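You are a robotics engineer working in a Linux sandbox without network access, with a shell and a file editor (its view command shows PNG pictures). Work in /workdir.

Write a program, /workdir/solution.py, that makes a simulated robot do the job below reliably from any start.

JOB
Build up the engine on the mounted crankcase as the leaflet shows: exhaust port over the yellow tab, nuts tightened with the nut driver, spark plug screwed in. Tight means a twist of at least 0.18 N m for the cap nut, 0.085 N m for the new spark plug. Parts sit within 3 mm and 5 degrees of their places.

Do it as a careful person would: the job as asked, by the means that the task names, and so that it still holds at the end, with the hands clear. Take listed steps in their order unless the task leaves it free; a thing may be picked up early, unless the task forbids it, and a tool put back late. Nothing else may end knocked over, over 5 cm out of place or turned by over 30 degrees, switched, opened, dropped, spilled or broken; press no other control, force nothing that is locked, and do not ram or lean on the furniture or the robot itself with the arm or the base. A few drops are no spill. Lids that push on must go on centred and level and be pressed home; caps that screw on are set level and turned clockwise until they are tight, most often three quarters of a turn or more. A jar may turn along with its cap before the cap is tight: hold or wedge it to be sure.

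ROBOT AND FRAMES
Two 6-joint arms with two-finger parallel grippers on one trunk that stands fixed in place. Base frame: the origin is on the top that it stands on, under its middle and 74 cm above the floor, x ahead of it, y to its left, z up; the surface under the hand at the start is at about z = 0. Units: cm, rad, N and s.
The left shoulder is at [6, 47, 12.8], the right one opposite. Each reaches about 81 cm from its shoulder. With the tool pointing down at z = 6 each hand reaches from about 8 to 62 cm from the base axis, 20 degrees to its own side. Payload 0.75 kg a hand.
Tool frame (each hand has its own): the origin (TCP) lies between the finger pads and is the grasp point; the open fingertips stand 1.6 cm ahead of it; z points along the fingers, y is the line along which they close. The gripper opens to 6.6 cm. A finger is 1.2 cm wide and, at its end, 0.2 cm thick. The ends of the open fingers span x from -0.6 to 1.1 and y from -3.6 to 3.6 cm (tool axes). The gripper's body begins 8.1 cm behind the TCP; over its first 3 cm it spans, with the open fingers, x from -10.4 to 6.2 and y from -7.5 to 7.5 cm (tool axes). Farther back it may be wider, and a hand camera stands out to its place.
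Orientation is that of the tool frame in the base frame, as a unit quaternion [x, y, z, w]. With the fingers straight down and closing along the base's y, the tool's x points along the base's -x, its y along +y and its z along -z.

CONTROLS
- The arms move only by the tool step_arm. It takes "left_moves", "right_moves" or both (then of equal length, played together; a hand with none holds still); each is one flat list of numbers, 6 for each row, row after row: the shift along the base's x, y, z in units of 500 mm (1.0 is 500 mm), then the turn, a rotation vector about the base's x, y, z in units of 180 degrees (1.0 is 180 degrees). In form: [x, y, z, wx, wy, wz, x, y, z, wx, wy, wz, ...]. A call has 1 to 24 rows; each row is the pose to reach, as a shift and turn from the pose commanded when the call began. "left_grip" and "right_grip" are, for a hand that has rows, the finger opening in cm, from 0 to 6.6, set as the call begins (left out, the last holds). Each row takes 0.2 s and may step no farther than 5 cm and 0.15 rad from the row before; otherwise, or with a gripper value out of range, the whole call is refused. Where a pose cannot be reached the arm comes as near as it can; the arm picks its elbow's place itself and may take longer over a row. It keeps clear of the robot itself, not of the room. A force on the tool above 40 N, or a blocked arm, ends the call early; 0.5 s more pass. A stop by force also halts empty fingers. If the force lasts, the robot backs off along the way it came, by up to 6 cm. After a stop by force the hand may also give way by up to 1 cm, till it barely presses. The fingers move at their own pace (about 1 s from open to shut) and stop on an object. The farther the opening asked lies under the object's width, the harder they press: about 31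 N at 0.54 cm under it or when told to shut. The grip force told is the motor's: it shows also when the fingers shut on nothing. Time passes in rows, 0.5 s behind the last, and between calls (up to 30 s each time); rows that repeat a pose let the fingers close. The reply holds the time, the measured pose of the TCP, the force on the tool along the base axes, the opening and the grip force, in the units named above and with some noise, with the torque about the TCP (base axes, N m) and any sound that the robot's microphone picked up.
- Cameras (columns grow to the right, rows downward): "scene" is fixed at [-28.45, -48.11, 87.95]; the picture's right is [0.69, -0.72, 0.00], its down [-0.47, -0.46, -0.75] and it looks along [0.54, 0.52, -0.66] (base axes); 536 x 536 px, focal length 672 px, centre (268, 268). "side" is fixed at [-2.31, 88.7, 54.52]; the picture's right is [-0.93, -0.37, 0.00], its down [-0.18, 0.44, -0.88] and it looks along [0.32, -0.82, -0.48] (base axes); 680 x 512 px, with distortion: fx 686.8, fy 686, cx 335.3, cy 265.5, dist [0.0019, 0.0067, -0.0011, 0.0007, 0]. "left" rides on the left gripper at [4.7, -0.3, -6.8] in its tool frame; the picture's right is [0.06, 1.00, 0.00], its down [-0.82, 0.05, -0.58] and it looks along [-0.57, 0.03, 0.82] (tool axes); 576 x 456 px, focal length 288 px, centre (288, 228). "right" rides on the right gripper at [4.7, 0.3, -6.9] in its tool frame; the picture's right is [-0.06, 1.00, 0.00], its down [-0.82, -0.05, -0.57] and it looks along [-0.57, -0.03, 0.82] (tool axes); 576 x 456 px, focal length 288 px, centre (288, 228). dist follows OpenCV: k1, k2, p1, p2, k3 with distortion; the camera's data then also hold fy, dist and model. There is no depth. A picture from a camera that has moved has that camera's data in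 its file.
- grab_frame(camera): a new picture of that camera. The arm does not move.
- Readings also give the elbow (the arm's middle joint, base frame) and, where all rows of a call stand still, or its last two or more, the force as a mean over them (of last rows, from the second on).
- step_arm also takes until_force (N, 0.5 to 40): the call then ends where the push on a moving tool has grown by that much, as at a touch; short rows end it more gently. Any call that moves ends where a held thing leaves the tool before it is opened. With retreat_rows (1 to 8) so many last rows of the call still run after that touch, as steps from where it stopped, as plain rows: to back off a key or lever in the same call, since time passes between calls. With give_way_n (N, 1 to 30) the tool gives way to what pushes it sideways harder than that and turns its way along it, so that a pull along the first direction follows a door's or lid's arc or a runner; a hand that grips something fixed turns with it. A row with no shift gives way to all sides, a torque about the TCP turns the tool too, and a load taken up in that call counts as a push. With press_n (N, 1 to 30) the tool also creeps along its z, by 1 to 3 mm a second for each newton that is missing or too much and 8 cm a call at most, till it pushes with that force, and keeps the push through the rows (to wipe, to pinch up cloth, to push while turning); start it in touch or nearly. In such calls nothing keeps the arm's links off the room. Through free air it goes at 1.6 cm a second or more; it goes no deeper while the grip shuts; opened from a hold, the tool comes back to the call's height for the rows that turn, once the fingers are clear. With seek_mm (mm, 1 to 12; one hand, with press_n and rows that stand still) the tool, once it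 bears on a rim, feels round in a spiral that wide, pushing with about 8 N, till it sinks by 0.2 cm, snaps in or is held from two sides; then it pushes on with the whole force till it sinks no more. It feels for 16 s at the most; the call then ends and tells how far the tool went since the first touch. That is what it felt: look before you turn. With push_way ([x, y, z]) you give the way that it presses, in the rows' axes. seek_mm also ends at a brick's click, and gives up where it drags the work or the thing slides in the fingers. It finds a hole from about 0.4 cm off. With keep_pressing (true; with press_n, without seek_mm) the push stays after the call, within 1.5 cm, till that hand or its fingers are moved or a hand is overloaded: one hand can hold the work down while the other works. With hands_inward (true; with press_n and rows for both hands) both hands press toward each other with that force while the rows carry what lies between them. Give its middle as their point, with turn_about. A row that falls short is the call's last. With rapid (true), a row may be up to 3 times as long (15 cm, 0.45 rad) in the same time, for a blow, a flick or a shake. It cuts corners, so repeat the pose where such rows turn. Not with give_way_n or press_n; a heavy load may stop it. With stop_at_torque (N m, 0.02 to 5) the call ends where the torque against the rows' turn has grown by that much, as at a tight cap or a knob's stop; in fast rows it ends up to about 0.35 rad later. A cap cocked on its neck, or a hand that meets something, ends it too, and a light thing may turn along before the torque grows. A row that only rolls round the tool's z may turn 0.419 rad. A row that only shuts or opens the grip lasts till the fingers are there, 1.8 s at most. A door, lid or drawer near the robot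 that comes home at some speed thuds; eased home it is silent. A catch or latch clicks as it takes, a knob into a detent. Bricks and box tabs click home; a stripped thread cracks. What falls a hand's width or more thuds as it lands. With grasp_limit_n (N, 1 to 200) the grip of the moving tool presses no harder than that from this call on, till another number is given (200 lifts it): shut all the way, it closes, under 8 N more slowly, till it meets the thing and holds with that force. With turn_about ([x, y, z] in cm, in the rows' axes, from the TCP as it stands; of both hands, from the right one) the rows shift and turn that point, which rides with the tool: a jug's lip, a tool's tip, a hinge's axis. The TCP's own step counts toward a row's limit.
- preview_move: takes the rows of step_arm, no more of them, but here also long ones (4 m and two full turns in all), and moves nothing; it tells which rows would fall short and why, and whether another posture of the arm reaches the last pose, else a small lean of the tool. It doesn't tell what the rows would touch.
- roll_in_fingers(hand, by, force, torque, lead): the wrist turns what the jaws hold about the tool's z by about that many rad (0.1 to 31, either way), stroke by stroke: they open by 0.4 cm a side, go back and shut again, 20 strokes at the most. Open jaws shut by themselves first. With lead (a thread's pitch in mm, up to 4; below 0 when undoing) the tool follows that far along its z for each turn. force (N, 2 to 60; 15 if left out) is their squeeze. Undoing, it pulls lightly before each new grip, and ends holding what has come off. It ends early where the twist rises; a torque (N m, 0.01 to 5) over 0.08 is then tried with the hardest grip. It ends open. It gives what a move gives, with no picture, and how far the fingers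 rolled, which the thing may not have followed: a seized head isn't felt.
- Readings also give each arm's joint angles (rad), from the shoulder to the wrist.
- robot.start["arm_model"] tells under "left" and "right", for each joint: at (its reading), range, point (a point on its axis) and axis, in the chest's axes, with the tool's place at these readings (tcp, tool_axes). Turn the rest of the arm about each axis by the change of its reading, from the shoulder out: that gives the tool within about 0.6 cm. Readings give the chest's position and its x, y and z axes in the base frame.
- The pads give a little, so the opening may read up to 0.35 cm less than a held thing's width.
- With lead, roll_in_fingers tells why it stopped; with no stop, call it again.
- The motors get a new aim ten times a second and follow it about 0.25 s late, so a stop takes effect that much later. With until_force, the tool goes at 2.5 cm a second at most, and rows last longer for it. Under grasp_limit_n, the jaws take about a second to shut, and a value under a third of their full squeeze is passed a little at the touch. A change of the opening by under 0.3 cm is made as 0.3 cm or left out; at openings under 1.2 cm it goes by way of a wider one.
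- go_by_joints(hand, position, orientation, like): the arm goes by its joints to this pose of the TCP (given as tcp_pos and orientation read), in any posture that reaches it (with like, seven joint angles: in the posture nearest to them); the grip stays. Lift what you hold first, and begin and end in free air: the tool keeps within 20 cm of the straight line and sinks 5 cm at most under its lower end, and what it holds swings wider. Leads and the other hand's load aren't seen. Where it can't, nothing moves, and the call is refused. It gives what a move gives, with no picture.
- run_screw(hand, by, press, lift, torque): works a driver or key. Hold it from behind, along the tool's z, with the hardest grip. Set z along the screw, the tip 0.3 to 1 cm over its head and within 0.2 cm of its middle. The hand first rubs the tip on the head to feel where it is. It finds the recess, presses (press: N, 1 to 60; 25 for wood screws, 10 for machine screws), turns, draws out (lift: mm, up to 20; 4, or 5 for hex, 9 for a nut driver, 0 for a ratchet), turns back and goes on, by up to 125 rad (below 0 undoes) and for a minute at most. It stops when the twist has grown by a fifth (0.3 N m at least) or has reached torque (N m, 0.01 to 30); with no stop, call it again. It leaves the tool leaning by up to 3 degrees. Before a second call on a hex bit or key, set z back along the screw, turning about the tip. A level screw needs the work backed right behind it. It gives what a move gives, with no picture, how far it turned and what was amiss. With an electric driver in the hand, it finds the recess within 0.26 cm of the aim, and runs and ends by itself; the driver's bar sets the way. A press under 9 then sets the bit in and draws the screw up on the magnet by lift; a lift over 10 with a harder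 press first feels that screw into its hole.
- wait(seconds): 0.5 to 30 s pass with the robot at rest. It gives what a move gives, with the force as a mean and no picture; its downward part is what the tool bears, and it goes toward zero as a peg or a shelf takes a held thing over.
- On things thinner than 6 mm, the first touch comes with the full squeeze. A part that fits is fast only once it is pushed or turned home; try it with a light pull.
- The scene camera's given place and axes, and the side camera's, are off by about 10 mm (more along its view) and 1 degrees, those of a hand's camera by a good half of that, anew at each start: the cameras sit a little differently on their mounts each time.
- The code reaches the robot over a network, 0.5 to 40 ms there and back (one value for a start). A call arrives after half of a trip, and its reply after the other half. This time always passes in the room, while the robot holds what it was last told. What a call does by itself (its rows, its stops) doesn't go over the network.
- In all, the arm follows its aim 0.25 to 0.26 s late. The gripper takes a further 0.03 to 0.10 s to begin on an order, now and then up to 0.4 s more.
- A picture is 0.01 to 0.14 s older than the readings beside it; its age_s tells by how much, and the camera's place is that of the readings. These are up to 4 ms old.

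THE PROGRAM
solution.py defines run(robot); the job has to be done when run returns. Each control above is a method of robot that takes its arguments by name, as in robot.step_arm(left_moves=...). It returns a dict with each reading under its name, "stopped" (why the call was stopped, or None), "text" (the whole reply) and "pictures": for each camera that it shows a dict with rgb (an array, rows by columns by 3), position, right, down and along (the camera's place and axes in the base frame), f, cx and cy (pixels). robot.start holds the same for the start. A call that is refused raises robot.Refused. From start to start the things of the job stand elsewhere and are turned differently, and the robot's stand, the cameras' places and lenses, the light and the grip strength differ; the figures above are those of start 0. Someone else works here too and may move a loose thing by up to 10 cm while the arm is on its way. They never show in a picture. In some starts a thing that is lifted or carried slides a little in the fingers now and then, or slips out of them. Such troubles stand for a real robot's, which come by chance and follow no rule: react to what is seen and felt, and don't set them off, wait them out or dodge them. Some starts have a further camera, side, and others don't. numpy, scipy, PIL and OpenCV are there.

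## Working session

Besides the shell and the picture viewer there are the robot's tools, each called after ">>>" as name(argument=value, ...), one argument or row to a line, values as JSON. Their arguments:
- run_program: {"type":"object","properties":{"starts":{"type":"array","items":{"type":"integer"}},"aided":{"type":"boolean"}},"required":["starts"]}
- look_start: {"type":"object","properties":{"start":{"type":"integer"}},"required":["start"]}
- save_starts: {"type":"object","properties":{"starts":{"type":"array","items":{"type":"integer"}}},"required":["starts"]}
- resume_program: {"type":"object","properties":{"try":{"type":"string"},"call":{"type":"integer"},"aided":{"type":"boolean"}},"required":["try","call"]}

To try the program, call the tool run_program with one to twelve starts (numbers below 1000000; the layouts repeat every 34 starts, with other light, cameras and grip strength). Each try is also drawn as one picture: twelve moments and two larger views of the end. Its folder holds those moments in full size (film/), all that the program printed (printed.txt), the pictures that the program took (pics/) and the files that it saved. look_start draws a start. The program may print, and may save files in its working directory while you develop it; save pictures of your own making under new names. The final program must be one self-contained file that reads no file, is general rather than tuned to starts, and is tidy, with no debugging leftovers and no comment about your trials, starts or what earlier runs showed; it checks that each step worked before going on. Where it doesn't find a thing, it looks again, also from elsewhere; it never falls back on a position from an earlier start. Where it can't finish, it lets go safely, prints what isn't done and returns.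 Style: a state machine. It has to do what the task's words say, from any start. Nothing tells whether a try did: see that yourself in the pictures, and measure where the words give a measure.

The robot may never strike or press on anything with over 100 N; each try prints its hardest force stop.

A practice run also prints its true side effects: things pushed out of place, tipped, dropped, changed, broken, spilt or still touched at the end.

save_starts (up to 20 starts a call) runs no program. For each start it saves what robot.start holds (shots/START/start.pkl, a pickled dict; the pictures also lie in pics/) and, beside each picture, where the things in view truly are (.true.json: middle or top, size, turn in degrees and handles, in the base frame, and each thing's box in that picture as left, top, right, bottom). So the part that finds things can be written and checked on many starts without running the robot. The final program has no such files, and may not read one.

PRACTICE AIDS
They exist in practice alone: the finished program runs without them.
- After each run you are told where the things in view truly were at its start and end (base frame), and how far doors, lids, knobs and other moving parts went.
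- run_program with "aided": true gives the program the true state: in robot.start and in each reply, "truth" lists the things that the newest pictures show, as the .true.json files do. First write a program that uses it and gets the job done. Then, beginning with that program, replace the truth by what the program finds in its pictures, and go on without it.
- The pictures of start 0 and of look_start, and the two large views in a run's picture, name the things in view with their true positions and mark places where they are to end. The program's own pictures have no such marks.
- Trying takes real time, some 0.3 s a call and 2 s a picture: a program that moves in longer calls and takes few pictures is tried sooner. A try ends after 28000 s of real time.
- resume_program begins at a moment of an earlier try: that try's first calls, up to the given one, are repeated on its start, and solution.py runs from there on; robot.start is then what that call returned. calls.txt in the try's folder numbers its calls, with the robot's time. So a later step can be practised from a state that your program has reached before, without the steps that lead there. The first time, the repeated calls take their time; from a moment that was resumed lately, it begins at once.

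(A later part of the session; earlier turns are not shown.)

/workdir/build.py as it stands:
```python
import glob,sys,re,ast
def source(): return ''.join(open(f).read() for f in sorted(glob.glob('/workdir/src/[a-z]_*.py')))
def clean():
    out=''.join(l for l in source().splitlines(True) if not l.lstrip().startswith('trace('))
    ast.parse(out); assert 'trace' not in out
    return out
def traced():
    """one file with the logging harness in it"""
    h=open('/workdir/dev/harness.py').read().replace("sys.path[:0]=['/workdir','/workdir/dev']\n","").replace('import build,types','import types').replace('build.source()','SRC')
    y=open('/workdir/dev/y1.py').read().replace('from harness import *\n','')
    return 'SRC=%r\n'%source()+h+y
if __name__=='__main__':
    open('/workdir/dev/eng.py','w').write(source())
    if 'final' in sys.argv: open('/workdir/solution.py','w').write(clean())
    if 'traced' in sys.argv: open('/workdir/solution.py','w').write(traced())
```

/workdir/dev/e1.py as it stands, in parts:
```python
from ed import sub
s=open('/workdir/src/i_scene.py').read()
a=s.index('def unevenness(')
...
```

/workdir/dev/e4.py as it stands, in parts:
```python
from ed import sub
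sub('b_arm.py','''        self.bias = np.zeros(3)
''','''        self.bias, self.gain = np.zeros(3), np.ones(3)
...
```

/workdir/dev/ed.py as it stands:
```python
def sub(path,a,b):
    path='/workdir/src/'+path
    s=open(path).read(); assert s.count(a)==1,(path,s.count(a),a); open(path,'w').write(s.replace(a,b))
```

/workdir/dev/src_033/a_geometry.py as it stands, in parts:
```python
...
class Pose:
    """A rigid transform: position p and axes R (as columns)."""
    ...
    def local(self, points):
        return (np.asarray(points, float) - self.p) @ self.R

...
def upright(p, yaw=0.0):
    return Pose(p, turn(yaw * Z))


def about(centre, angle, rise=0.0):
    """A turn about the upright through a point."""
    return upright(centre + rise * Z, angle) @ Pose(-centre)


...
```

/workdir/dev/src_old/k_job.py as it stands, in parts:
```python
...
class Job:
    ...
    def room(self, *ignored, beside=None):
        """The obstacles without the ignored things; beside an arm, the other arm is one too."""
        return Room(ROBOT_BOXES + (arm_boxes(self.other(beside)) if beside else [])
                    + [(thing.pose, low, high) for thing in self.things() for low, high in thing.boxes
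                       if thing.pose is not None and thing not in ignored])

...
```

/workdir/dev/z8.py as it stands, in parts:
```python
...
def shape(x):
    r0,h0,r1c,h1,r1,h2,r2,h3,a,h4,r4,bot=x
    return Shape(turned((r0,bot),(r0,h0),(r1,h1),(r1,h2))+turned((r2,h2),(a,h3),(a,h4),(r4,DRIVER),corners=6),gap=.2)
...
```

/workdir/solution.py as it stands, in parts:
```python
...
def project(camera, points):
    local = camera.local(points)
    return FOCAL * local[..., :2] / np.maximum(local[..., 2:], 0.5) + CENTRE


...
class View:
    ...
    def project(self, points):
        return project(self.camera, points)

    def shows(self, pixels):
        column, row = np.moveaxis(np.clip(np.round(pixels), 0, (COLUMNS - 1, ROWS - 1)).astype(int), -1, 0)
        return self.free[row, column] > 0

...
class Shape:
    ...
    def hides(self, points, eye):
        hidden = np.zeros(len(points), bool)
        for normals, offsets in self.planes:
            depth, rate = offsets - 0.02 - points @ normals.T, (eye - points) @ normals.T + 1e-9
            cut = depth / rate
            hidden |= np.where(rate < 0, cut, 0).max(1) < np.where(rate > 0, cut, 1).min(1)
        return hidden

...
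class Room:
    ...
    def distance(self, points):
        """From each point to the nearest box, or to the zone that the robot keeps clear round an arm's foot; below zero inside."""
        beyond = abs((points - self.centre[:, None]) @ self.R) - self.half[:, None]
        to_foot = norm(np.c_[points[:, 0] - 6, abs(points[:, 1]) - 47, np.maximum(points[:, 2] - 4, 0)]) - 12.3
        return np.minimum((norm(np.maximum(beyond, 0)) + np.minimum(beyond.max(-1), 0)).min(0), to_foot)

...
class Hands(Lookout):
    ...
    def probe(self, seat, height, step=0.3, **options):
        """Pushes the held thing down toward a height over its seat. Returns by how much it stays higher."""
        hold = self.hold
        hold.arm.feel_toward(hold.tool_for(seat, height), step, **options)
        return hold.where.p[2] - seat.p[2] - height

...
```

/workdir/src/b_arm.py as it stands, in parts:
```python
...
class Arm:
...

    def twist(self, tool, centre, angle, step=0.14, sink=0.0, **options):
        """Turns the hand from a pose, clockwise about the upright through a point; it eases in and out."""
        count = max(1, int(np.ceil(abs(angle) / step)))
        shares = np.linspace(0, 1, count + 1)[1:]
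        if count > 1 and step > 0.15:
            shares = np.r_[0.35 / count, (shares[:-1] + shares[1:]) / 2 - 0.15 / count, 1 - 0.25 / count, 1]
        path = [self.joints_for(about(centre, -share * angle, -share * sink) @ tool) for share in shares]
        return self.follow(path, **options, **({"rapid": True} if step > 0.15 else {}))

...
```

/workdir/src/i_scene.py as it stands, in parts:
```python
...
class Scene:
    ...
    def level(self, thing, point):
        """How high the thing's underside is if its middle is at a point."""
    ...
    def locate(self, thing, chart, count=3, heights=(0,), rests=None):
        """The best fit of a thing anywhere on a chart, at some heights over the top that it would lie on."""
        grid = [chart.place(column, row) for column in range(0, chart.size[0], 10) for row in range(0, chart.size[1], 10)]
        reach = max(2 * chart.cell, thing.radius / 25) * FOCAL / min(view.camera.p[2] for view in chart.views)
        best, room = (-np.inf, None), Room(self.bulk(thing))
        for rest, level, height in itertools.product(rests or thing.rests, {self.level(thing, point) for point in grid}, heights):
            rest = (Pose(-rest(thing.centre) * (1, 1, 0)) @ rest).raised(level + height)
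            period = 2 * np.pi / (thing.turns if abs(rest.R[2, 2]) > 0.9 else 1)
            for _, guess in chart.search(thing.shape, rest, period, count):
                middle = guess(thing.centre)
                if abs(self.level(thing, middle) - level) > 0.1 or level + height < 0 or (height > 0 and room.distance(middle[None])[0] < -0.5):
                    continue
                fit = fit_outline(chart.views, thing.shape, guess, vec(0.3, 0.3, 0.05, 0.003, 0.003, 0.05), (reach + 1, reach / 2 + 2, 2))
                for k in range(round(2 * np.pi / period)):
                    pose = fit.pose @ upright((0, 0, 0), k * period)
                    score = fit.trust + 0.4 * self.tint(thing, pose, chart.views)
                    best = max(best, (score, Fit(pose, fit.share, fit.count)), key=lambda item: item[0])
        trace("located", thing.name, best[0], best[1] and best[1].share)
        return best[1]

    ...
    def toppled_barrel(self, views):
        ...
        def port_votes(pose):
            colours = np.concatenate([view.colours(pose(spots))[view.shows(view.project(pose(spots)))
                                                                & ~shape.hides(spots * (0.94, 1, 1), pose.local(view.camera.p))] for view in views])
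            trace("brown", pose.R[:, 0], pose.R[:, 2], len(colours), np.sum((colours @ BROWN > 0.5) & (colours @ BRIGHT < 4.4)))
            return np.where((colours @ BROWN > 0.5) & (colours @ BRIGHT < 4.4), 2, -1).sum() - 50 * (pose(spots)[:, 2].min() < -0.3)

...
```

```bash
cd /workdir/dev; python3 - <<'E'
from ed import sub
sub('a_geometry.py',"def about(centre, angle, rise=0.0):","def about(centre, angle):")
sub('a_geometry.py',"upright(centre + rise * Z, angle) @ Pose(-centre)","upright(centre, angle) @ Pose(-centre)")
sub('b_arm.py',"step=0.14, sink=0.0, **options","step, **options")
sub('b_arm.py',"about(centre, -share * angle, -share * sink)","about(centre, -share * angle)")
sub('i_scene.py',"""                if abs(self.level(thing, middle) - level) > 0.1 or level + height < 0 or (height > 0 and room.distance(middle[None])[0] < -0.5):
""","""                buried = level + height < 0 or (height > 0 and room.distance(middle[None])[0] < -0.5)
                if buried or abs(self.level(thing, middle) - level) > 0.1:
""")
sub('i_scene.py',"""            colours = np.concatenate([view.colours(pose(spots))[view.shows(view.project(pose(spots)))
                                                                & ~shape.hides(spots * (0.94, 1, 1), pose.local(view.camera.p))] for view in views])
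""","""            shown = [view.shows(view.project(pose(spots))) & ~shape.hides(spots * (0.94, 1, 1), pose.local(view.camera.p))
                     for view in views]
            colours = np.concatenate([view.colours(pose(spots))[chosen] for view, chosen in zip(views, shown)])
""")
E
cd ..; grep -n "\.twist(" src/*.py | cut -c1-170;  python3 build.py final; awk 'length>140{print NR": "$0}' solution.py; cd dev; export OMP_NUM_THREADS=1; (timeout 200 python3 fake.py 0 1 2>&1 | tail -3 > /tmp/o1 & timeout 200 python3 fake.py 1 2 2>&1 | tail -3 >/tmp/o2; wait); cat /tmp/o1 /tmp/o2; cat y1.py
```

```text
src/l_hands.py:32:        return self.arm.twist(self.hand(self.angle), self.origin.p, angle - self.angle, pace, **options)
src/l_hands.py:248:        if arm.glide(tool, 0.3) or arm.twist(tool, seat.p, place.twist, 0.1, rest=1):
   port on engine True 2
   The engine is built.
016_start2 sim 1009 calls 439 cpu 52
   port on engine True 2
   The engine is built.
016_start4 sim 1007 calls 436 cpu 54
"""the whole job under the harness"""
from harness import *
import glob
KEY={'base gasket':'base gasket','barrel':'barrel','head gasket':'head gasket','head':'cylinder head','spark plug':'plug','nut driver':'teal'}
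def hook(E,job,rob):
    look=E.Arm.look
    def l(s):
        v=look(s)
        if job.steps and job.hands.engine_error:
            th=job.step.thing; key=KEY.get(th.name,'cap nut'); h=job.hands.hold; p=h.where if h else th.pose
            T=[t for t in getattr(rob,'last_truth',[]) if key in t['name']]
            if p is not None and T:
                t=min(T,key=lambda t:E.norm(np.array(t['centre'])-p(th.centre)))
                rob.trace('   truth',t['centre'],t['foot_top_z'],'yaw',t['yaw'],'tilt',t.get('tilt'),'mine',p(th.centre))
            else: rob.trace('   look')
        return v
    E.Arm.look=l
    adv=E.Job.advance; find=E.Job.find
    def advance(s):
        nxt=adv(s); snap(s,rob,'%d'%(14-len(s.steps)),nxt.__name__); return nxt
    E.Job.advance=advance
    sv=E.Job.survey
    def survey(s):
        nxt=sv(s); pickle.dump(strip(s,rob),open('views.pkl','wb')) if False else None; s.hands.views=[]; snap(s,rob,'0','find'); return nxt
    E.Job.survey=survey
def snap(job,rob,name,state):
    for a in job.hands.arms: a.robot=None
    r,job.refused=job.refused,None
    try: pickle.dump((job,rob.n,state),open(f'snap_{name}.pkl','wb'))
    finally:
        job.refused=r
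        for a in job.hands.arms: a.robot=rob
    rob.trace('SNAP',name,'call',rob.n,'real %.0f'%(time.time()-rob.t0))
def start(robot,resume=None):
    E=load_module()
    if resume:
        job,n,state=pickle.load(open(resume,'rb')); rob=Proxy(robot,n); job.refused=robot.Refused
        for a in job.hands.arms: a.robot=rob
        fresh=E.Scene()
        for a,b in zip(job.scene.things,fresh.things):
            pose=a.pose; a.__dict__.update(b.__dict__); a.pose=pose
        job.steps=E.leaflet_steps(job.scene)[-len(job.steps):]
    else:
        rob=Proxy(robot); job=E.Job(rob); state='survey'
    E.trace=rob.trace; record_moves(E); hook(E,job,rob)
    return E,job,rob,state
def limits(E,job,rob,minutes,tries=4):
    tr=E.trace
    def trace(*a):
        tr(*a)
        if a[0]=='==' and time.time()-rob.t0>60*minutes: raise TimeUp()
    E.trace=trace
class TimeUp(Exception): pass
def run(robot):
    E,job,rob,state=start(robot); limits(E,job,rob,110,7)
    try: job.run(getattr(job,state))
    except TimeUp: rob.trace('TIME UP')
    except Exception: rob.trace(traceback.format_exc()); raise
```

```bash
cd /workdir; cp -r src dev/src_034; python3 build.py final; cp solution.py dev/solution_034.py; grep -c trace solution.py; grep -n "open(\|pickle\|truth\|import " solution.py
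```

```text
0
6:import collections
7:import itertools
9:import cv2
10:import numpy as np
11:from scipy import ndimage
12:from scipy.sparse import csgraph
13:from scipy.spatial.transform import Rotation
```

>>> run_program(
  starts=[276,278,280,281,283,284,292,296,299,302,303,304],
)

```text
start 276: the program ran to its end; ended at 1481 s after 708 calls; force stops 1, the hardest at 52 N; side effects: none; picture: runs/034_start276/film.png
truly, at the start (base frame, cm): green base gasket middle [35.0, 30.5, 1.6], turned -105.0 degrees; finned cylinder barrel middle [15.6, 29.7, 2.7], turned -70.0 degrees; copper head gasket middle [32.5, 21.3, 1.6], turned -105.0 degrees; cylinder head middle [38.1, 10.6, 1.3], turned 74.0 degrees; cap nut middle [30.6, 0.2, 0.7], turned 29.0 degrees; cap nut middle [26.4, -0.6, 1.5], turned 142.0 degrees; cap nut middle [9.3, 3.3, 0.7], turned 83.0 degrees; cap nut middle [29.9, -15.0, 2.3], turned -23.0 degrees; new spark plug middle [30.5, -29.1, 1.0], turned 166.0 degrees; peg board middle [25.4, -14.8, 1.0], turned -68.0 degrees; gasket rest middle [33.8, 25.9, 0.8], turned -105.0 degrees; engine leaflet middle [54.4, 5.3, 13.3], turned -91.0 degrees; teal nut driver middle [39.4, -43.0, 8.5], turned -112.0 degrees
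truly, at the end (base frame, cm): green base gasket middle [22.0, 2.0, 9.9], turned 90.0 degrees; finned cylinder barrel middle [21.4, 2.0, 12.6], turned -91.0 degrees; copper head gasket middle [22.0, 2.0, 15.4], turned -1.0 degrees; cylinder head middle [22.0, 2.0, 16.8], turned 179.0 degrees; cap nut middle [24.1, 4.2, 17.4], turned 64.0 degrees; cap nut middle [24.2, -0.1, 17.4], turned 137.0 degrees; cap nut middle [19.8, 4.2, 17.4], turned 2.0 degrees; cap nut middle [19.8, -0.1, 17.4], turned 111.0 degrees; new spark plug middle [22.0, 2.0, 19.8], turned 178.0 degrees; teal nut driver middle [39.4, -43.1, 8.5], turned -82.0 degrees; nut driver stand middle [39.4, -43.2, 2.0], turned -111.0 degrees; gasket rest middle [33.8, 25.9, 0.8], turned -105.0 degrees
Done: fit the base gasket.
Done: fit the barrel.
Done: fit the head gasket.
Done: fit the head.
Done: start cap nut 1.
Done: start cap nut 2.
Trouble: the right arm was stopped on its way.
Done: start cap nut 3.
Done: start cap nut 4.
Done: tighten cap nut 1.
Done: tighten cap nut 2.
Done: tighten cap nut 3.
Done: tighten cap nut 4.
Done: put the driver back.
Done: screw in the spark plug.
The engine is built.

start 278: the program ran to its end; ended at 1577 s after 783 calls; force stops 1, the hardest at 40 N; side effects: none; picture: runs/034_start278/film.png
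truly, at the start (base frame, cm): green base gasket middle [26.4, 30.5, 1.6], turned -84.0 degrees; finned cylinder barrel middle [8.6, -7.8, 2.7], turned 79.0 degrees; copper head gasket middle [27.5, 21.0, 1.6], turned -84.0 degrees; cylinder head middle [22.0, 4.5, 1.3], turned -36.0 degrees; cap nut middle [11.6, -1.1, 0.7], turned 60.0 degrees; cap nut middle [17.6, -35.2, 0.7], turned -6.0 degrees; cap nut middle [38.8, -12.4, 0.7], turned 176.0 degrees; cap nut middle [26.9, -4.8, 1.5], turned 161.0 degrees; new spark plug middle [9.6, -20.1, 1.0], turned -72.0 degrees; gasket rest middle [27.0, 25.7, 0.8], turned -84.0 degrees; engine leaflet middle [53.6, -2.3, 13.3], turned -87.0 degrees; peg board middle [26.0, -35.0, 1.0], turned -90.0 degrees; teal nut driver middle [38.7, -44.8, 8.5], turned -61.0 degrees
truly, at the end (base frame, cm): green base gasket middle [22.0, -8.0, 9.9], turned 90.0 degrees; finned cylinder barrel middle [21.4, -7.9, 12.6], turned -90.0 degrees; copper head gasket middle [22.1, -8.0, 15.4], turned 0.0 degrees; cylinder head middle [22.0, -8.0, 16.8], turned 0.0 degrees; cap nut middle [24.2, -10.1, 17.4], turned 34.0 degrees; cap nut middle [24.2, -5.8, 17.4], turned -53.0 degrees; cap nut middle [19.9, -10.1, 17.4], turned 172.0 degrees; cap nut middle [19.9, -5.8, 17.4], turned 135.0 degrees; new spark plug middle [22.0, -8.0, 19.8], turned 90.0 degrees; teal nut driver middle [38.7, -44.9, 8.5], turned 119.0 degrees; nut driver stand middle [38.6, -44.9, 2.0], turned -61.0 degrees; peg board middle [26.0, -35.0, 1.0], turned -90.0 degrees; gasket rest middle [27.0, 25.7, 0.8], turned -84.0 degrees
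Done: fit the base gasket.
Done: fit the barrel.
Done: fit the head gasket.
Trouble: the right arm was stopped on its way.
Done: fit the head.
Done: start cap nut 1.
Done: start cap nut 2.
Done: start cap nut 3.
Done: start cap nut 4.
Done: tighten cap nut 1.
Done: tighten cap nut 2.
Done: tighten cap nut 3.
Done: tighten cap nut 4.
Done: put the driver back.
Done: screw in the spark plug.
The engine is built.

start 280: the program ran to its end; ended at 1433 s after 771 calls; force stops 0; side effects: none; picture: runs/034_start280/film.png
truly, at the start (base frame, cm): green base gasket middle [23.3, 29.8, 1.6], turned -75.0 degrees; finned cylinder barrel middle [0.6, 15.2, 2.7], turned -65.0 degrees; copper head gasket middle [25.8, 20.6, 1.6], turned -75.0 degrees; cylinder head middle [13.9, 28.0, 1.3], turned -91.0 degrees; cap nut middle [34.2, -4.9, 0.7], turned 64.0 degrees; cap nut middle [25.8, 1.6, 0.7], turned 72.0 degrees; cap nut middle [26.8, -23.3, 0.7], turned -80.0 degrees; cap nut middle [15.8, -28.4, 0.7], turned 93.0 degrees; new spark plug middle [30.8, 8.7, 1.0], turned -33.0 degrees; gasket rest middle [24.6, 25.2, 0.8], turned -75.0 degrees; engine leaflet middle [49.6, 5.8, 13.3], turned -83.0 degrees; peg board middle [20.7, -21.9, 1.0], turned -81.0 degrees; teal nut driver middle [28.1, -37.9, 8.5], turned -99.0 degrees; nut driver stand middle [28.1, -37.9, 2.0], turned -99.0 degrees
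truly, at the end (base frame, cm): green base gasket middle [17.1, 7.0, 9.9], turned -180.0 degrees; finned cylinder barrel middle [16.5, 7.0, 12.6], turned -90.0 degrees; copper head gasket middle [17.0, 7.0, 15.4], turned 90.0 degrees; cylinder head middle [17.1, 7.0, 16.8], turned 0.0 degrees; cap nut middle [19.2, 9.2, 17.4], turned -145.0 degrees; cap nut middle [19.2, 4.8, 17.4], turned 93.0 degrees; cap nut middle [14.8, 4.8, 17.4], turned -31.0 degrees; cap nut middle [14.8, 9.2, 17.4], turned 166.0 degrees; new spark plug middle [17.1, 7.0, 19.8], turned 46.0 degrees; teal nut driver middle [27.9, -38.0, 8.5], turned 80.0 degrees; nut driver stand middle [27.9, -38.0, 2.0], turned -99.0 degrees; gasket rest middle [24.6, 25.2, 0.8], turned -75.0 degrees; peg board middle [20.7, -21.9, 1.0], turned -81.0 degrees
Done: fit the base gasket.
Done: fit the barrel.
Done: fit the head gasket.
Done: fit the head.
Done: start cap nut 1.
Done: start cap nut 2.
Done: start cap nut 3.
Done: start cap nut 4.
Done: tighten cap nut 1.
Done: tighten cap nut 2.
Done: tighten cap nut 3.
Done: tighten cap nut 4.
Done: put the driver back.
Done: screw in the spark plug.
The engine is built.

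start 281: the program ran to its end; ended at 1590 s after 747 calls; force stops 0; side effects: none; picture: runs/034_start281/film.png
truly, at the start (base frame, cm): green base gasket middle [22.8, 26.0, 1.6], turned -70.0 degrees; finned cylinder barrel middle [37.0, 16.7, 2.7], turned -4.0 degrees; copper head gasket middle [26.1, 17.0, 1.6], turned -70.0 degrees; cylinder head middle [9.4, 21.7, 1.3], turned -160.0 degrees; cap nut middle [31.0, -13.3, 0.7], turned 126.0 degrees; cap nut middle [32.5, 0.2, 1.5], turned 87.0 degrees; cap nut middle [15.2, -5.5, 0.7], turned -146.0 degrees; cap nut middle [40.5, -13.1, 0.7], turned -8.0 degrees; new spark plug middle [32.2, -7.5, 1.0], turned 142.0 degrees; gasket rest middle [24.5, 21.5, 0.8], turned -70.0 degrees; peg board middle [31.0, -25.0, 1.0], turned -90.0 degrees; engine leaflet middle [57.2, 5.8, 13.3], turned -99.0 degrees; teal nut driver middle [36.4, -42.9, 8.5], turned -104.0 degrees; nut driver stand middle [36.4, -42.9, 2.0], turned -104.0 degrees
truly, at the end (base frame, cm): green base gasket middle [27.0, 2.0, 9.9], turned 180.0 degrees; finned cylinder barrel middle [26.4, 2.0, 12.6], turned -90.0 degrees; copper head gasket middle [27.1, 2.1, 15.4], turned -90.0 degrees; cylinder head middle [27.0, 2.0, 16.8], turned -1.0 degrees; cap nut middle [29.1, 4.2, 17.4], turned 19.0 degrees; cap nut middle [29.2, -0.1, 17.4], turned 65.0 degrees; cap nut middle [24.8, 4.2, 17.4], turned -75.0 degrees; cap nut middle [24.8, -0.1, 17.4], turned -19.0 degrees; new spark plug middle [27.0, 2.0, 19.8], turned -165.0 degrees; teal nut driver middle [36.2, -42.9, 8.5], turned -14.0 degrees; nut driver stand middle [36.2, -42.9, 2.0], turned -104.0 degrees; peg board middle [31.0, -25.0, 1.0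], turned -90.0 degrees; gasket rest middle [24.5, 21.5, 0.8], turned -70.0 degrees
Done: fit the base gasket.
Done: fit the barrel.
Done: fit the head gasket.
Done: fit the head.
Done: start cap nut 1.
Done: start cap nut 2.
Done: start cap nut 3.
Done: start cap nut 4.
Done: tighten cap nut 1.
Done: tighten cap nut 2.
Done: tighten cap nut 3.
Done: tighten cap nut 4.
Done: put the driver back.
Done: screw in the spark plug.
The engine is built.

start 283: the program ran to its end; ended at 1376 s after 735 calls; force stops 1, the hardest at 40 N; side effects: none; picture: runs/034_start283/film.png
truly, at the start (base frame, cm): green base gasket middle [32.0, 29.8, 1.6], turned -124.0 degrees; finned cylinder barrel middle [43.6, -9.1, 2.7], turned -102.0 degrees; copper head gasket middle [26.6, 21.8, 1.6], turned -124.0 degrees; cylinder head middle [34.7, 4.4, 1.3], turned -10.0 degrees; cap nut middle [32.1, -46.0, 0.7], turned -39.0 degrees; cap nut middle [26.8, -9.8, 1.5], turned -10.0 degrees; cap nut middle [26.0, -17.6, 0.7], turned -73.0 degrees; cap nut middle [22.5, -33.1, 2.3], turned 129.0 degrees; new spark plug middle [47.2, -31.1, 1.0], turned 82.0 degrees; peg board middle [27.9, -29.9, 1.0], turned -105.0 degrees; gasket rest middle [29.3, 25.8, 0.8], turned -124.0 degrees; teal nut driver middle [47.9, -48.5, 8.5], turned -88.0 degrees; nut driver stand middle [47.9, -48.5, 2.0], turned -88.0 degrees; engine leaflet middle [65.5, -7.2, 13.3], turned -93.0 degrees
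truly, at the end (base frame, cm): green base gasket middle [32.0, -8.0, 9.9], turned 0.0 degrees; finned cylinder barrel middle [31.4, -8.0, 12.6], turned -90.0 degrees; copper head gasket middle [32.0, -8.1, 15.4], turned -90.0 degrees; cylinder head middle [31.9, -8.1, 16.8], turned 0.0 degrees; cap nut middle [34.2, -5.8, 17.4], turned -66.0 degrees; cap nut middle [34.2, -10.1, 17.4], turned 140.0 degrees; cap nut middle [29.9, -5.8, 17.4], turned -40.0 degrees; cap nut middle [29.9, -10.1, 17.4], turned -156.0 degrees; new spark plug middle [31.9, -8.1, 19.8], turned 124.0 degrees; teal nut driver middle [47.8, -48.5, 8.5], turned -28.0 degrees; nut driver stand middle [47.9, -48.5, 2.0], turned -88.0 degrees; peg board middle [27.9, -29.9, 1.0], turned -105.0 degrees; gasket rest middle [29.3, 25.8, 0.8], turned -124.0 degrees
Done: fit the base gasket.
Done: fit the barrel.
Done: fit the head gasket.
Done: fit the head.
Done: start cap nut 1.
Done: start cap nut 2.
Done: start cap nut 3.
Done: start cap nut 4.
Done: tighten cap nut 1.
Done: tighten cap nut 2.
Done: tighten cap nut 3.
Done: tighten cap nut 4.
Done: put the driver back.
Done: screw in the spark plug.
The engine is built.

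start 284: the program ran to its end; ended at 1468 s after 730 calls; force stops 0; side effects: none; picture: runs/034_start284/film.png
truly, at the start (base frame, cm): green base gasket middle [34.7, 29.3, 1.6], turned -90.0 degrees; finned cylinder barrel middle [37.7, -15.2, 2.7], turned 165.0 degrees; copper head gasket middle [34.7, 19.7, 1.6], turned -90.0 degrees; cylinder head middle [37.0, 6.3, 1.3], turned -96.0 degrees; cap nut middle [23.4, -29.4, 0.7], turned 18.0 degrees; cap nut middle [28.1, -32.9, 2.3], turned -130.0 degrees; cap nut middle [19.0, -24.3, 0.7], turned -74.0 degrees; cap nut middle [27.4, -20.6, 0.7], turned 18.0 degrees; new spark plug middle [16.6, -3.9, 1.0], turned 161.0 degrees; peg board middle [31.0, -30.0, 1.0], turned -90.0 degrees; teal nut driver middle [32.4, -44.5, 8.5], turned -100.0 degrees; gasket rest middle [34.7, 24.5, 0.8], turned -90.0 degrees; engine leaflet middle [56.8, 2.2, 13.3], turned -93.0 degrees; nut driver stand middle [32.4, -44.5, 2.0], turned -100.0 degrees
truly, at the end (base frame, cm): green base gasket middle [27.1, -3.0, 9.9], turned 90.0 degrees; finned cylinder barrel middle [26.5, -3.0, 12.6], turned -90.0 degrees; copper head gasket middle [26.9, -3.0, 15.4], turned 0.0 degrees; cylinder head middle [27.0, -3.0, 16.8], turned -91.0 degrees; cap nut middle [24.9, -0.8, 17.4], turned -37.0 degrees; cap nut middle [29.2, -5.1, 17.4], turned 170.0 degrees; cap nut middle [29.2, -0.8, 17.4], turned -127.0 degrees; cap nut middle [24.9, -5.1, 17.4], turned 6.0 degrees; new spark plug middle [27.0, -3.0, 19.8], turned -89.0 degrees; teal nut driver middle [32.4, -44.6, 8.5], turned 80.0 degrees; nut driver stand middle [32.4, -44.6, 2.0], turned -100.0 degrees; peg board middle [31.0, -30.2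, 1.0], turned -90.0 degrees; gasket rest middle [34.7, 24.5, 0.8], turned -90.0 degrees
Done: fit the base gasket.
Done: fit the barrel.
Done: fit the head gasket.
Done: fit the head.
Done: start cap nut 1.
Done: start cap nut 2.
Done: start cap nut 3.
Done: start cap nut 4.
Done: tighten cap nut 1.
Done: tighten cap nut 2.
Done: tighten cap nut 3.
Done: tighten cap nut 4.
Done: put the driver back.
Done: screw in the spark plug.
The engine is built.

start 292: the program ran to its end; ended at 1365 s after 700 calls; force stops 0; side effects: none; picture: runs/034_start292/film.png
truly, at the start (base frame, cm): green base gasket middle [35.6, 44.6, 1.6], turned -102.0 degrees; finned cylinder barrel middle [30.1, 19.6, 2.7], turned 179.0 degrees; copper head gasket middle [33.5, 35.2, 1.6], turned -102.0 degrees; cylinder head middle [20.7, 20.0, 1.3], turned -105.0 degrees; cap nut middle [18.6, -10.5, 0.7], turned 101.0 degrees; cap nut middle [16.8, 2.8, 0.7], turned 53.0 degrees; cap nut middle [40.2, -18.4, 0.7], turned -180.0 degrees; cap nut middle [29.3, -25.2, 2.3], turned -29.0 degrees; new spark plug middle [23.8, -7.7, 1.0], turned 132.0 degrees; teal nut driver middle [34.1, -38.3, 8.5], turned -77.0 degrees; gasket rest middle [34.5, 39.9, 0.8], turned -102.0 degrees; nut driver stand middle [34.1, -38.3, 2.0], turned -77.0 degrees; peg board middle [31.8, -22.3, 1.0], turned -115.0 degrees; engine leaflet middle [58.9, 3.0, 13.3], turned -83.0 degrees
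truly, at the end (base frame, cm): green base gasket middle [27.0, 7.0, 9.9], turned 90.0 degrees; finned cylinder barrel middle [26.5, 7.0, 12.6], turned -90.0 degrees; copper head gasket middle [27.0, 7.0, 15.4], turned 90.0 degrees; cylinder head middle [27.1, 7.0, 16.8], turned 0.0 degrees; cap nut middle [24.8, 9.2, 17.4], turned 3.0 degrees; cap nut middle [29.2, 9.2, 17.4], turned -112.0 degrees; cap nut middle [24.8, 4.8, 17.4], turned 131.0 degrees; cap nut middle [29.2, 4.8, 17.4], turned -114.0 degrees; new spark plug middle [27.1, 7.0, 19.8], turned -74.0 degrees; teal nut driver middle [33.9, -38.4, 8.5], turned 43.0 degrees; nut driver stand middle [33.9, -38.4, 2.0], turned -77.0 degrees; gasket rest middle [34.5, 39.9, 0.8], turned -102.0 degrees; peg board middle [31.8, -22.3, 1.0], turned -115.0 degrees
Done: fit the base gasket.
Done: fit the barrel.
Done: fit the head gasket.
Done: fit the head.
Done: start cap nut 1.
Done: start cap nut 2.
Done: start cap nut 3.
Done: start cap nut 4.
Done: tighten cap nut 1.
Done: tighten cap nut 2.
Done: tighten cap nut 3.
Done: tighten cap nut 4.
Done: put the driver back.
Done: screw in the spark plug.
The engine is built.

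start 296: the program ran to its end; ended at 1664 s after 756 calls; force stops 1, the hardest at 40 N; side effects: none; picture: runs/034_start296/film.png
truly, at the start (base frame, cm): green base gasket middle [41.3, 37.1, 1.6], turned -71.0 degrees; finned cylinder barrel middle [43.3, 13.8, 2.7], turned 128.0 degrees; copper head gasket middle [44.3, 28.0, 1.6], turned -71.0 degrees; cylinder head middle [8.7, 25.8, 1.3], turned 59.0 degrees; cap nut middle [31.3, -35.0, 0.7], turned 1.0 degrees; cap nut middle [41.8, -1.0, 0.7], turned -165.0 degrees; cap nut middle [38.1, -13.8, 0.7], turned -179.0 degrees; cap nut middle [23.4, -17.0, 0.7], turned 8.0 degrees; new spark plug middle [42.0, -8.4, 1.0], turned 69.0 degrees; peg board middle [36.0, -25.0, 1.0], turned -90.0 degrees; gasket rest middle [42.8, 32.5, 0.8], turned -71.0 degrees; teal nut driver middle [37.3, -42.7, 8.5], turned -117.0 degrees; engine leaflet middle [65.9, -2.5, 13.3], turned -88.0 degrees; nut driver stand middle [37.3, -42.7, 2.0], turned -117.0 degrees
truly, at the end (base frame, cm): green base gasket middle [32.0, 1.9, 9.9], turned 90.0 degrees; finned cylinder barrel middle [31.4, 2.0, 12.6], turned -89.0 degrees; copper head gasket middle [32.1, 2.0, 15.4], turned 0.0 degrees; cylinder head middle [32.0, 1.9, 16.8], turned -90.0 degrees; cap nut middle [29.8, 4.2, 17.4], turned 177.0 degrees; cap nut middle [29.8, -0.2, 17.4], turned -176.0 degrees; cap nut middle [34.2, 4.2, 17.4], turned 42.0 degrees; cap nut middle [34.2, -0.2, 17.4], turned -43.0 degrees; new spark plug middle [32.0, 1.9, 19.8], turned 90.0 degrees; teal nut driver middle [37.3, -43.0, 8.5], turned 33.0 degrees; nut driver stand middle [37.3, -43.0, 2.0], turned -117.0 degrees; gasket rest middle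 [42.8, 32.5, 0.8], turned -71.0 degrees; peg board middle [36.0, -25.0, 1.0], turned -90.0 degrees
Done: fit the base gasket.
Done: fit the barrel.
Done: fit the head gasket.
Done: fit the head.
Done: start cap nut 1.
Done: start cap nut 2.
Done: start cap nut 3.
Done: start cap nut 4.
Done: tighten cap nut 1.
Done: tighten cap nut 2.
Done: tighten cap nut 3.
Done: tighten cap nut 4.
Done: put the driver back.
Done: screw in the spark plug.
The engine is built.

start 299: the program ran to its end; ended at 1453 s after 701 calls; force stops 1, the hardest at 40 N; side effects: none; picture: runs/034_start299/film.png
truly, at the start (base frame, cm): green base gasket middle [25.6, 30.9, 1.6], turned -85.0 degrees; finned cylinder barrel middle [40.8, 16.1, 2.7], turned 5.0 degrees; copper head gasket middle [26.4, 21.3, 1.6], turned -85.0 degrees; cylinder head middle [2.3, 20.6, 1.3], turned 42.0 degrees; cap nut middle [33.8, 11.3, 0.7], turned 12.0 degrees; cap nut middle [19.5, -30.0, 0.7], turned 53.0 degrees; cap nut middle [37.1, -18.0, 0.7], turned 166.0 degrees; cap nut middle [19.0, -26.6, 0.7], turned -73.0 degrees; new spark plug middle [37.4, -9.3, 1.0], turned 34.0 degrees; teal nut driver middle [21.7, -40.8, 8.5], turned -111.0 degrees; gasket rest middle [26.0, 26.1, 0.8], turned -85.0 degrees; nut driver stand middle [21.7, -40.8, 2.0], turned -97.0 degrees; peg board middle [34.8, -27.1, 1.0], turned -98.0 degrees; engine leaflet middle [57.3, 5.7, 13.3], turned -91.0 degrees
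truly, at the end (base frame, cm): green base gasket middle [22.0, 2.0, 9.9], turned 180.0 degrees; finned cylinder barrel middle [21.5, 2.0, 12.6], turned -90.0 degrees; copper head gasket middle [22.0, 1.9, 15.4], turned 90.0 degrees; cylinder head middle [22.0, 2.0, 16.8], turned -1.0 degrees; cap nut middle [24.2, 4.2, 17.4], turned -41.0 degrees; cap nut middle [24.2, -0.2, 17.4], turned 155.0 degrees; cap nut middle [19.8, -0.2, 17.4], turned -125.0 degrees; cap nut middle [19.8, 4.2, 17.4], turned 75.0 degrees; new spark plug middle [22.0, 2.0, 19.8], turned 52.0 degrees; teal nut driver middle [21.4, -41.0, 8.5], turned -68.0 degrees; nut driver stand middle [21.4, -41.0, 2.0], turned -97.0 degrees; peg board middle [34.8, -27.2, 1.0], turned -98.0 degrees; gasket rest middle [26.0, 26.1, 0.8], turned -85.0 degrees
Done: fit the base gasket.
Done: fit the barrel.
Done: fit the head gasket.
Done: fit the head.
Done: start cap nut 1.
Done: start cap nut 2.
Done: start cap nut 3.
Done: start cap nut 4.
Done: tighten cap nut 1.
Done: tighten cap nut 2.
Done: tighten cap nut 3.
Done: tighten cap nut 4.
Done: put the driver back.
Done: screw in the spark plug.
The engine is built.

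start 302: the program ran to its end; ended at 1362 s after 689 calls; force stops 0; side effects: none; picture: runs/034_start302/film.png
truly, at the start (base frame, cm): green base gasket middle [33.3, 29.6, 1.6], turned -103.0 degrees; finned cylinder barrel middle [16.9, 10.5, 2.7], turned 150.0 degrees; copper head gasket middle [31.1, 20.3, 1.6], turned -103.0 degrees; cylinder head middle [3.3, 20.8, 1.3], turned -165.0 degrees; cap nut middle [18.3, -39.1, 0.7], turned 36.0 degrees; cap nut middle [36.4, -43.9, 0.7], turned -118.0 degrees; cap nut middle [20.2, -22.2, 0.7], turned -90.0 degrees; cap nut middle [35.0, -5.2, 0.7], turned 98.0 degrees; new spark plug middle [7.6, -16.3, 1.0], turned 146.0 degrees; peg board middle [32.6, -38.0, 1.0], turned -114.0 degrees; gasket rest middle [32.2, 25.0, 0.8], turned -103.0 degrees; teal nut driver middle [28.5, -55.6, 8.5], turned -99.0 degrees; engine leaflet middle [56.0, -6.3, 13.3], turned -86.0 degrees; nut driver stand middle [28.5, -55.6, 2.0], turned -99.0 degrees
truly, at the end (base frame, cm): green base gasket middle [22.1, -8.0, 9.9], turned -90.0 degrees; finned cylinder barrel middle [21.4, -8.0, 12.6], turned -90.0 degrees; copper head gasket middle [22.0, -8.0, 15.4], turned 90.0 degrees; cylinder head middle [22.0, -8.0, 16.8], turned 89.0 degrees; cap nut middle [24.2, -10.1, 17.4], turned -46.0 degrees; cap nut middle [19.9, -10.1, 17.4], turned -39.0 degrees; cap nut middle [19.9, -5.8, 17.4], turned -149.0 degrees; cap nut middle [24.2, -5.8, 17.4], turned 50.0 degrees; new spark plug middle [22.0, -8.0, 19.8], turned 119.0 degrees; teal nut driver middle [28.6, -55.6, 8.5], turned -99.0 degrees; nut driver stand middle [28.5, -55.6, 2.0], turned -98.0 degrees; peg board middle [32.5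, -37.9, 1.0], turned -114.0 degrees; gasket rest middle [32.2, 25.0, 0.8], turned -103.0 degrees
Done: fit the base gasket.
Done: fit the barrel.
Done: fit the head gasket.
Done: fit the head.
Done: start cap nut 1.
Done: start cap nut 2.
Done: start cap nut 3.
Done: start cap nut 4.
Done: tighten cap nut 1.
Done: tighten cap nut 2.
Done: tighten cap nut 3.
Done: tighten cap nut 4.
Done: put the driver back.
Done: screw in the spark plug.
The engine is built.

start 303: the program ran to its end; ended at 1320 s after 665 calls; force stops 0; side effects: none; picture: runs/034_start303/film.png
truly, at the start (base frame, cm): green base gasket middle [32.4, 40.5, 1.6], turned -86.0 degrees; finned cylinder barrel middle [-0.5, 18.4, 2.7], turned -140.0 degrees; copper head gasket middle [33.2, 30.9, 1.6], turned -86.0 degrees; cylinder head middle [24.0, 19.2, 1.3], turned 161.0 degrees; cap nut middle [13.2, -18.2, 0.7], turned -158.0 degrees; cap nut middle [29.1, -28.3, 2.3], turned 174.0 degrees; cap nut middle [9.7, 9.7, 0.7], turned 10.0 degrees; cap nut middle [26.7, -3.4, 0.7], turned 113.0 degrees; new spark plug middle [19.0, -7.2, 1.0], turned -82.0 degrees; teal nut driver middle [25.1, -40.1, 8.5], turned -125.0 degrees; nut driver stand middle [25.1, -40.1, 2.0], turned -125.0 degrees; gasket rest middle [32.8, 35.7, 0.8], turned -86.0 degrees; peg board middle [26.1, -20.7, 1.0], turned -97.0 degrees
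truly, at the end (base frame, cm): green base gasket middle [17.1, 6.9, 9.9], turned -180.0 degrees; finned cylinder barrel middle [16.5, 7.0, 12.6], turned -90.0 degrees; copper head gasket middle [17.0, 7.0, 15.4], turned 90.0 degrees; cylinder head middle [17.0, 7.0, 16.8], turned 90.0 degrees; cap nut middle [14.8, 9.2, 17.4], turned 72.0 degrees; cap nut middle [19.2, 9.2, 17.4], turned 54.0 degrees; cap nut middle [19.2, 4.8, 17.4], turned 84.0 degrees; cap nut middle [14.8, 4.8, 17.4], turned -173.0 degrees; new spark plug middle [17.0, 7.0, 19.8], turned 140.0 degrees; teal nut driver middle [25.0, -40.3, 8.5], turned -35.0 degrees; nut driver stand middle [25.0, -40.4, 2.0], turned -124.0 degrees; gasket rest middle [32.8, 35.7, 0.8], turned -86.0 degrees; peg board middle [26.1, -20.7, 1.0], turned -97.0 degrees
Done: fit the base gasket.
Done: fit the barrel.
Done: fit the head gasket.
Done: fit the head.
Done: start cap nut 1.
Done: start cap nut 2.
Done: start cap nut 3.
Done: start cap nut 4.
Done: tighten cap nut 1.
Done: tighten cap nut 2.
Done: tighten cap nut 3.
Done: tighten cap nut 4.
Done: put the driver back.
Done: screw in the spark plug.
The engine is built.

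start 304: the program ran to its end; ended at 1704 s after 816 calls; force stops 0; side effects: none; picture: runs/034_start304/film.png
truly, at the start (base frame, cm): green base gasket middle [37.1, 18.7, 1.6], turned -98.0 degrees; finned cylinder barrel middle [51.4, 23.6, 2.7], turned 29.0 degrees; copper head gasket middle [35.8, 9.2, 1.6], turned -98.0 degrees; cylinder head middle [23.2, 12.9, 1.3], turned -53.0 degrees; cap nut middle [26.3, -12.6, 0.7], turned 68.0 degrees; cap nut middle [18.8, 3.5, 0.7], turned -24.0 degrees; cap nut middle [19.9, -15.7, 0.7], turned 94.0 degrees; cap nut middle [44.4, -11.5, 0.7], turned -166.0 degrees; new spark plug middle [34.0, -14.5, 1.0], turned 111.0 degrees; gasket rest middle [36.5, 14.0, 0.8], turned -98.0 degrees; peg board middle [31.0, -30.0, 1.0], turned -90.0 degrees; engine leaflet middle [56.6, -5.3, 13.3], turned -90.0 degrees; teal nut driver middle [38.3, -49.4, 8.5], turned -83.0 degrees
truly, at the end (base frame, cm): green base gasket middle [26.9, -3.1, 9.9], turned -90.0 degrees; finned cylinder barrel middle [26.4, -3.0, 12.6], turned -90.0 degrees; copper head gasket middle [27.1, -3.0, 15.4], turned 0.0 degrees; cylinder head middle [27.0, -3.0, 16.8], turned 180.0 degrees; cap nut middle [29.2, -5.1, 17.4], turned -26.0 degrees; cap nut middle [29.2, -0.8, 17.4], turned -131.0 degrees; cap nut middle [24.9, -0.8, 17.4], turned -147.0 degrees; cap nut middle [24.9, -5.1, 17.4], turned -52.0 degrees; new spark plug middle [27.0, -3.0, 19.8], turned 62.0 degrees; teal nut driver middle [38.3, -49.3, 8.5], turned -23.0 degrees; nut driver stand middle [38.2, -49.4, 2.0], turned -83.0 degrees; peg board middle [31.0, -30.0, 1.0], turned -90.0 degrees
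Done: fit the base gasket.
Done: fit the barrel.
Done: fit the head gasket.
Trouble: the head is not where it was.
Done: fit the head.
Done: start cap nut 1.
Trouble: the cap nut 2 can't be put in its place as it is held.
Done: start cap nut 2.
Done: start cap nut 3.
Done: start cap nut 4.
Done: tighten cap nut 1.
Done: tighten cap nut 2.
Done: tighten cap nut 3.
Done: tighten cap nut 4.
Done: put the driver back.
Done: screw in the spark plug.
The engine is built.
```

```bash
cd /workdir; ls runs/034_start276; head -5 runs/034_start276/calls.txt | cut -c1-250; for s in 276 278 283 296 299; do echo == $s; grep -n -i "stop\b\|stopped\|force" runs/034_start$s/calls.txt | grep -v "stop_at_torque" | cut -c1-260 | head -8; done
```

```text
calls.txt
film
film.png
pics
printed.txt
solution.py
1 0.9 s go_by_joints
2 1.7 s go_by_joints
3 4.5 s step_arm
4 7.9 s step_arm
5 11.2 s step_arm
== 276
== 278
== 283
== 296
== 299
```

View /workdir/runs/034_start276/film.png

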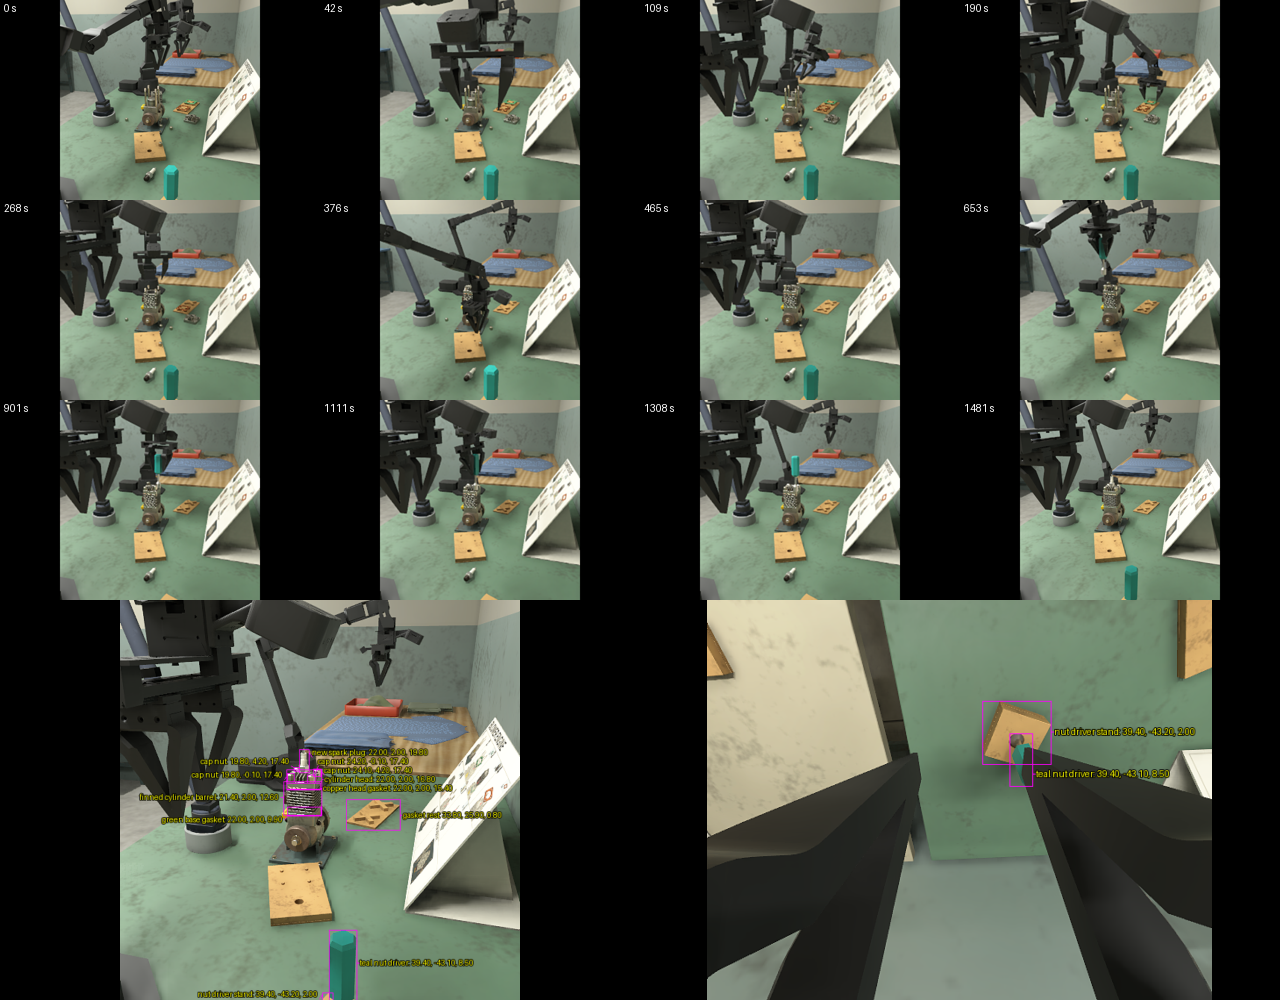

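```bash
cd /workdir; cat runs/034_start276/printed.txt | head -30; ls runs/034_start276/film; awk '{print $4}' runs/034_start276/calls.txt | sort | uniq -c; for s in 276 278 283 296 299; do echo == $s; grep -n go_by_joints runs/034_start$s/calls.txt | cut -d: -f2 | awk '{printf "%s(%s) ",$1,$2}'; echo; done; grep -l "stopped on its way" runs/02[4-9]*/log.txt runs/03*/log.txt; cat dev/harness.py | head -80
```

```text
Done: fit the base gasket.
Done: fit the barrel.
Done: fit the head gasket.
Done: fit the head.
Done: start cap nut 1.
Done: start cap nut 2.
Trouble: the right arm was stopped on its way.
Done: start cap nut 3.
Done: start cap nut 4.
Done: tighten cap nut 1.
Done: tighten cap nut 2.
Done: tighten cap nut 3.
Done: tighten cap nut 4.
Done: put the driver back.
Done: screw in the spark plug.
The engine is built.
00_0s.png
01_42s.png
02_109s.png
03_190s.png
04_268s.png
05_376s.png
06_465s.png
07_653s.png
08_901s.png
09_1111s.png
10_1308s.png
11_1481s.png
     15 go_by_joints
    122 grab_frame
    571 step_arm
== 276
1(0.9) 2(1.7) 221(405.1) 253(452.7) 267(492.3) 270(500.3) 271(501.0) 306(583.4) 337(626.2) 392(768.7) 449(905.9) 491(958.6) 516(1050.7) 597(1290.2) 697(1464.6) 
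== 278
1(0.9) 2(1.7) 282(550.9) 283(551.6) 332(617.9) 362(662.4) 398(720.9) 436(781.0) 440(785.9) 498(936.1) 555(1087.0) 618(1235.0) 681(1392.2) 771(1556.3) 
== 283
1(0.9) 2(1.7) 53(110.2) 55(113.1) 167(313.5) 266(434.7) 301(482.6) 336(539.4) 377(602.5) 411(654.2) 436(746.6) 496(893.7) 517(918.5) 570(1050.7) 585(1073.4) 633(1202.7) 722(1355.5) 
== 296
1(0.9) 2(1.6) 171(311.0) 248(414.2) 252(419.1) 289(477.1) 292(481.3) 323(534.3) 357(578.6) 434(831.3) 513(1084.2) 578(1239.2) 661(1485.9) 746(1649.2) 
== 299
1(0.9) 2(1.7) 236(411.0) 265(457.7) 298(513.1) 323(551.6) 328(557.8) 333(566.9) 369(624.3) 388(713.4) 452(869.7) 518(1027.7) 602(1272.5) 692(1436.7) 
runs/024_start138/log.txt
runs/024_start139/log.txt
runs/024_start141/log.txt
runs/024_start148/log.txt
runs/025_start174/log.txt
runs/025_start179/log.txt
runs/025_start195/log.txt
runs/025_start197/log.txt
runs/025_start200/log.txt
runs/026_start195/log.txt
runs/027_start212/log.txt
runs/027_start220/log.txt
runs/027_start223/log.txt
runs/027_start230/log.txt
runs/027_start232/log.txt
runs/030_start243/log.txt
runs/030_start252/log.txt
runs/031_start1/log.txt
runs/031_start11/log.txt
runs/031_start12/log.txt
runs/031_start14/log.txt
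runs/031_start2/log.txt
runs/031_start23/log.txt
runs/031_start29/log.txt
runs/031_start31/log.txt
runs/031_start4/log.txt
runs/031_start5/log.txt
runs/031_start6/log.txt
runs/031_start8/log.txt
runs/032_start0/log.txt
runs/032_start10/log.txt
runs/032_start17/log.txt
runs/032_start21/log.txt
runs/032_start26/log.txt
runs/032_start33/log.txt
runs/032_start9/log.txt
runs/033_start0/log.txt
runs/033_start10/log.txt
runs/033_start17/log.txt
runs/033_start20/log.txt
runs/033_start9/log.txt
"""development harness: call counting, tracing, snapshots"""
import sys,os,pickle,time,importlib.util,traceback,json,gzip
import numpy as np
np.set_printoptions(suppress=True,linewidth=200,precision=2)
sys.path[:0]=['/workdir','/workdir/dev']
class Proxy:
    def __init__(s,robot,n=0): s._r=robot; s.start=robot.start; s.Refused=robot.Refused; s.n=n; s.truth={}; s.last_truth=[]; s.t=robot.start.get('time',0); s.f=open('log.txt','w'); s.note(robot.start); s.t0=time.time()
    def note(s,o):
        s.t=o.get('time',s.t)
        if o.get('truth'): s.last_truth=o['truth']
    def __getattr__(s,name):
        fn=getattr(s._r,name)
        def call(**a):
            s.n+=1; o=fn(**a); s.note(o)
            if name not in('step_arm','grab_frame','go_by_joints') or o.get('stopped') or 'press_n' in a:
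                extra=[l for l in o['text'].split('\n') if not l.startswith(('left','right','chest','time'))]
                s.trace('  >',name,{k:v for k,v in a.items() if 'moves' not in k},'|',o.get('stopped'),'|',' '.join(extra)[:400])
            elif 'sound' in o['text']: s.trace('  > sound',[l for l in o['text'].split('\n') if 'sound' in l])
            return o
        return call
    def trace(s,*a):
        print('[%d %.0fs]'%(s.n,s.t),*[round(float(x),3) if isinstance(x,(float,np.floating)) else x for x in a],file=s.f,flush=True)
def load_module():
    import build,types
    m=types.ModuleType('eng'); sys.modules['eng']=m; src=build.source(); open('eng_used.py','w').write(src); exec(compile(src,os.path.abspath('eng_used.py'),'exec'),m.__dict__); return m
def snapshot(job,rob,name):
    for a in job.arms: a.robot=None
    try: pickle.dump((job,rob.n),open(f'snap_{name}.pkl','wb'))
    finally:
        for a in job.arms: a.robot=rob
    rob.trace('SNAP',name,'call',rob.n,'real %.0f'%(time.time()-rob.t0))
def restore(robot,path):
    job,n=pickle.load(open(path,'rb')); rob=Proxy(robot,n)
    for a in job.arms: a.robot=rob
    return job,rob
def start_number(): return int(os.getcwd().split('start')[-1].split('_')[0].split('/')[0])
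def true_things(n):
    import glob
    T={}
    for f in glob.glob(f'/workdir/shots/{n%34}/pics/*.true.json'):
        for t in json.load(open(f))['things']: T[t['name'],tuple(t['centre'])]=t
    return list(T.values())

def record_moves(E):
    """log each play for the friction model"""
    play=E.Arm.play; f=open('moves.pkl','wb')
    def p(s,aims,grip=None,**o):
        q0=s.q.copy(); a0=s.ideal_joints(s.aim); r=play(s,aims,grip,**o)
        pickle.dump(dict(side=s.side,n=s.robot.n,q0=q0,a0=a0,aims=np.array([s.ideal_joints(a) for a in aims]),q=s.q.copy(),stop=r,opt=o,grip=grip,width=s.width,force=s.force,moment=s.reply[s.side+'_moment']),f); f.flush(); return r
    E.Arm.play=p
```

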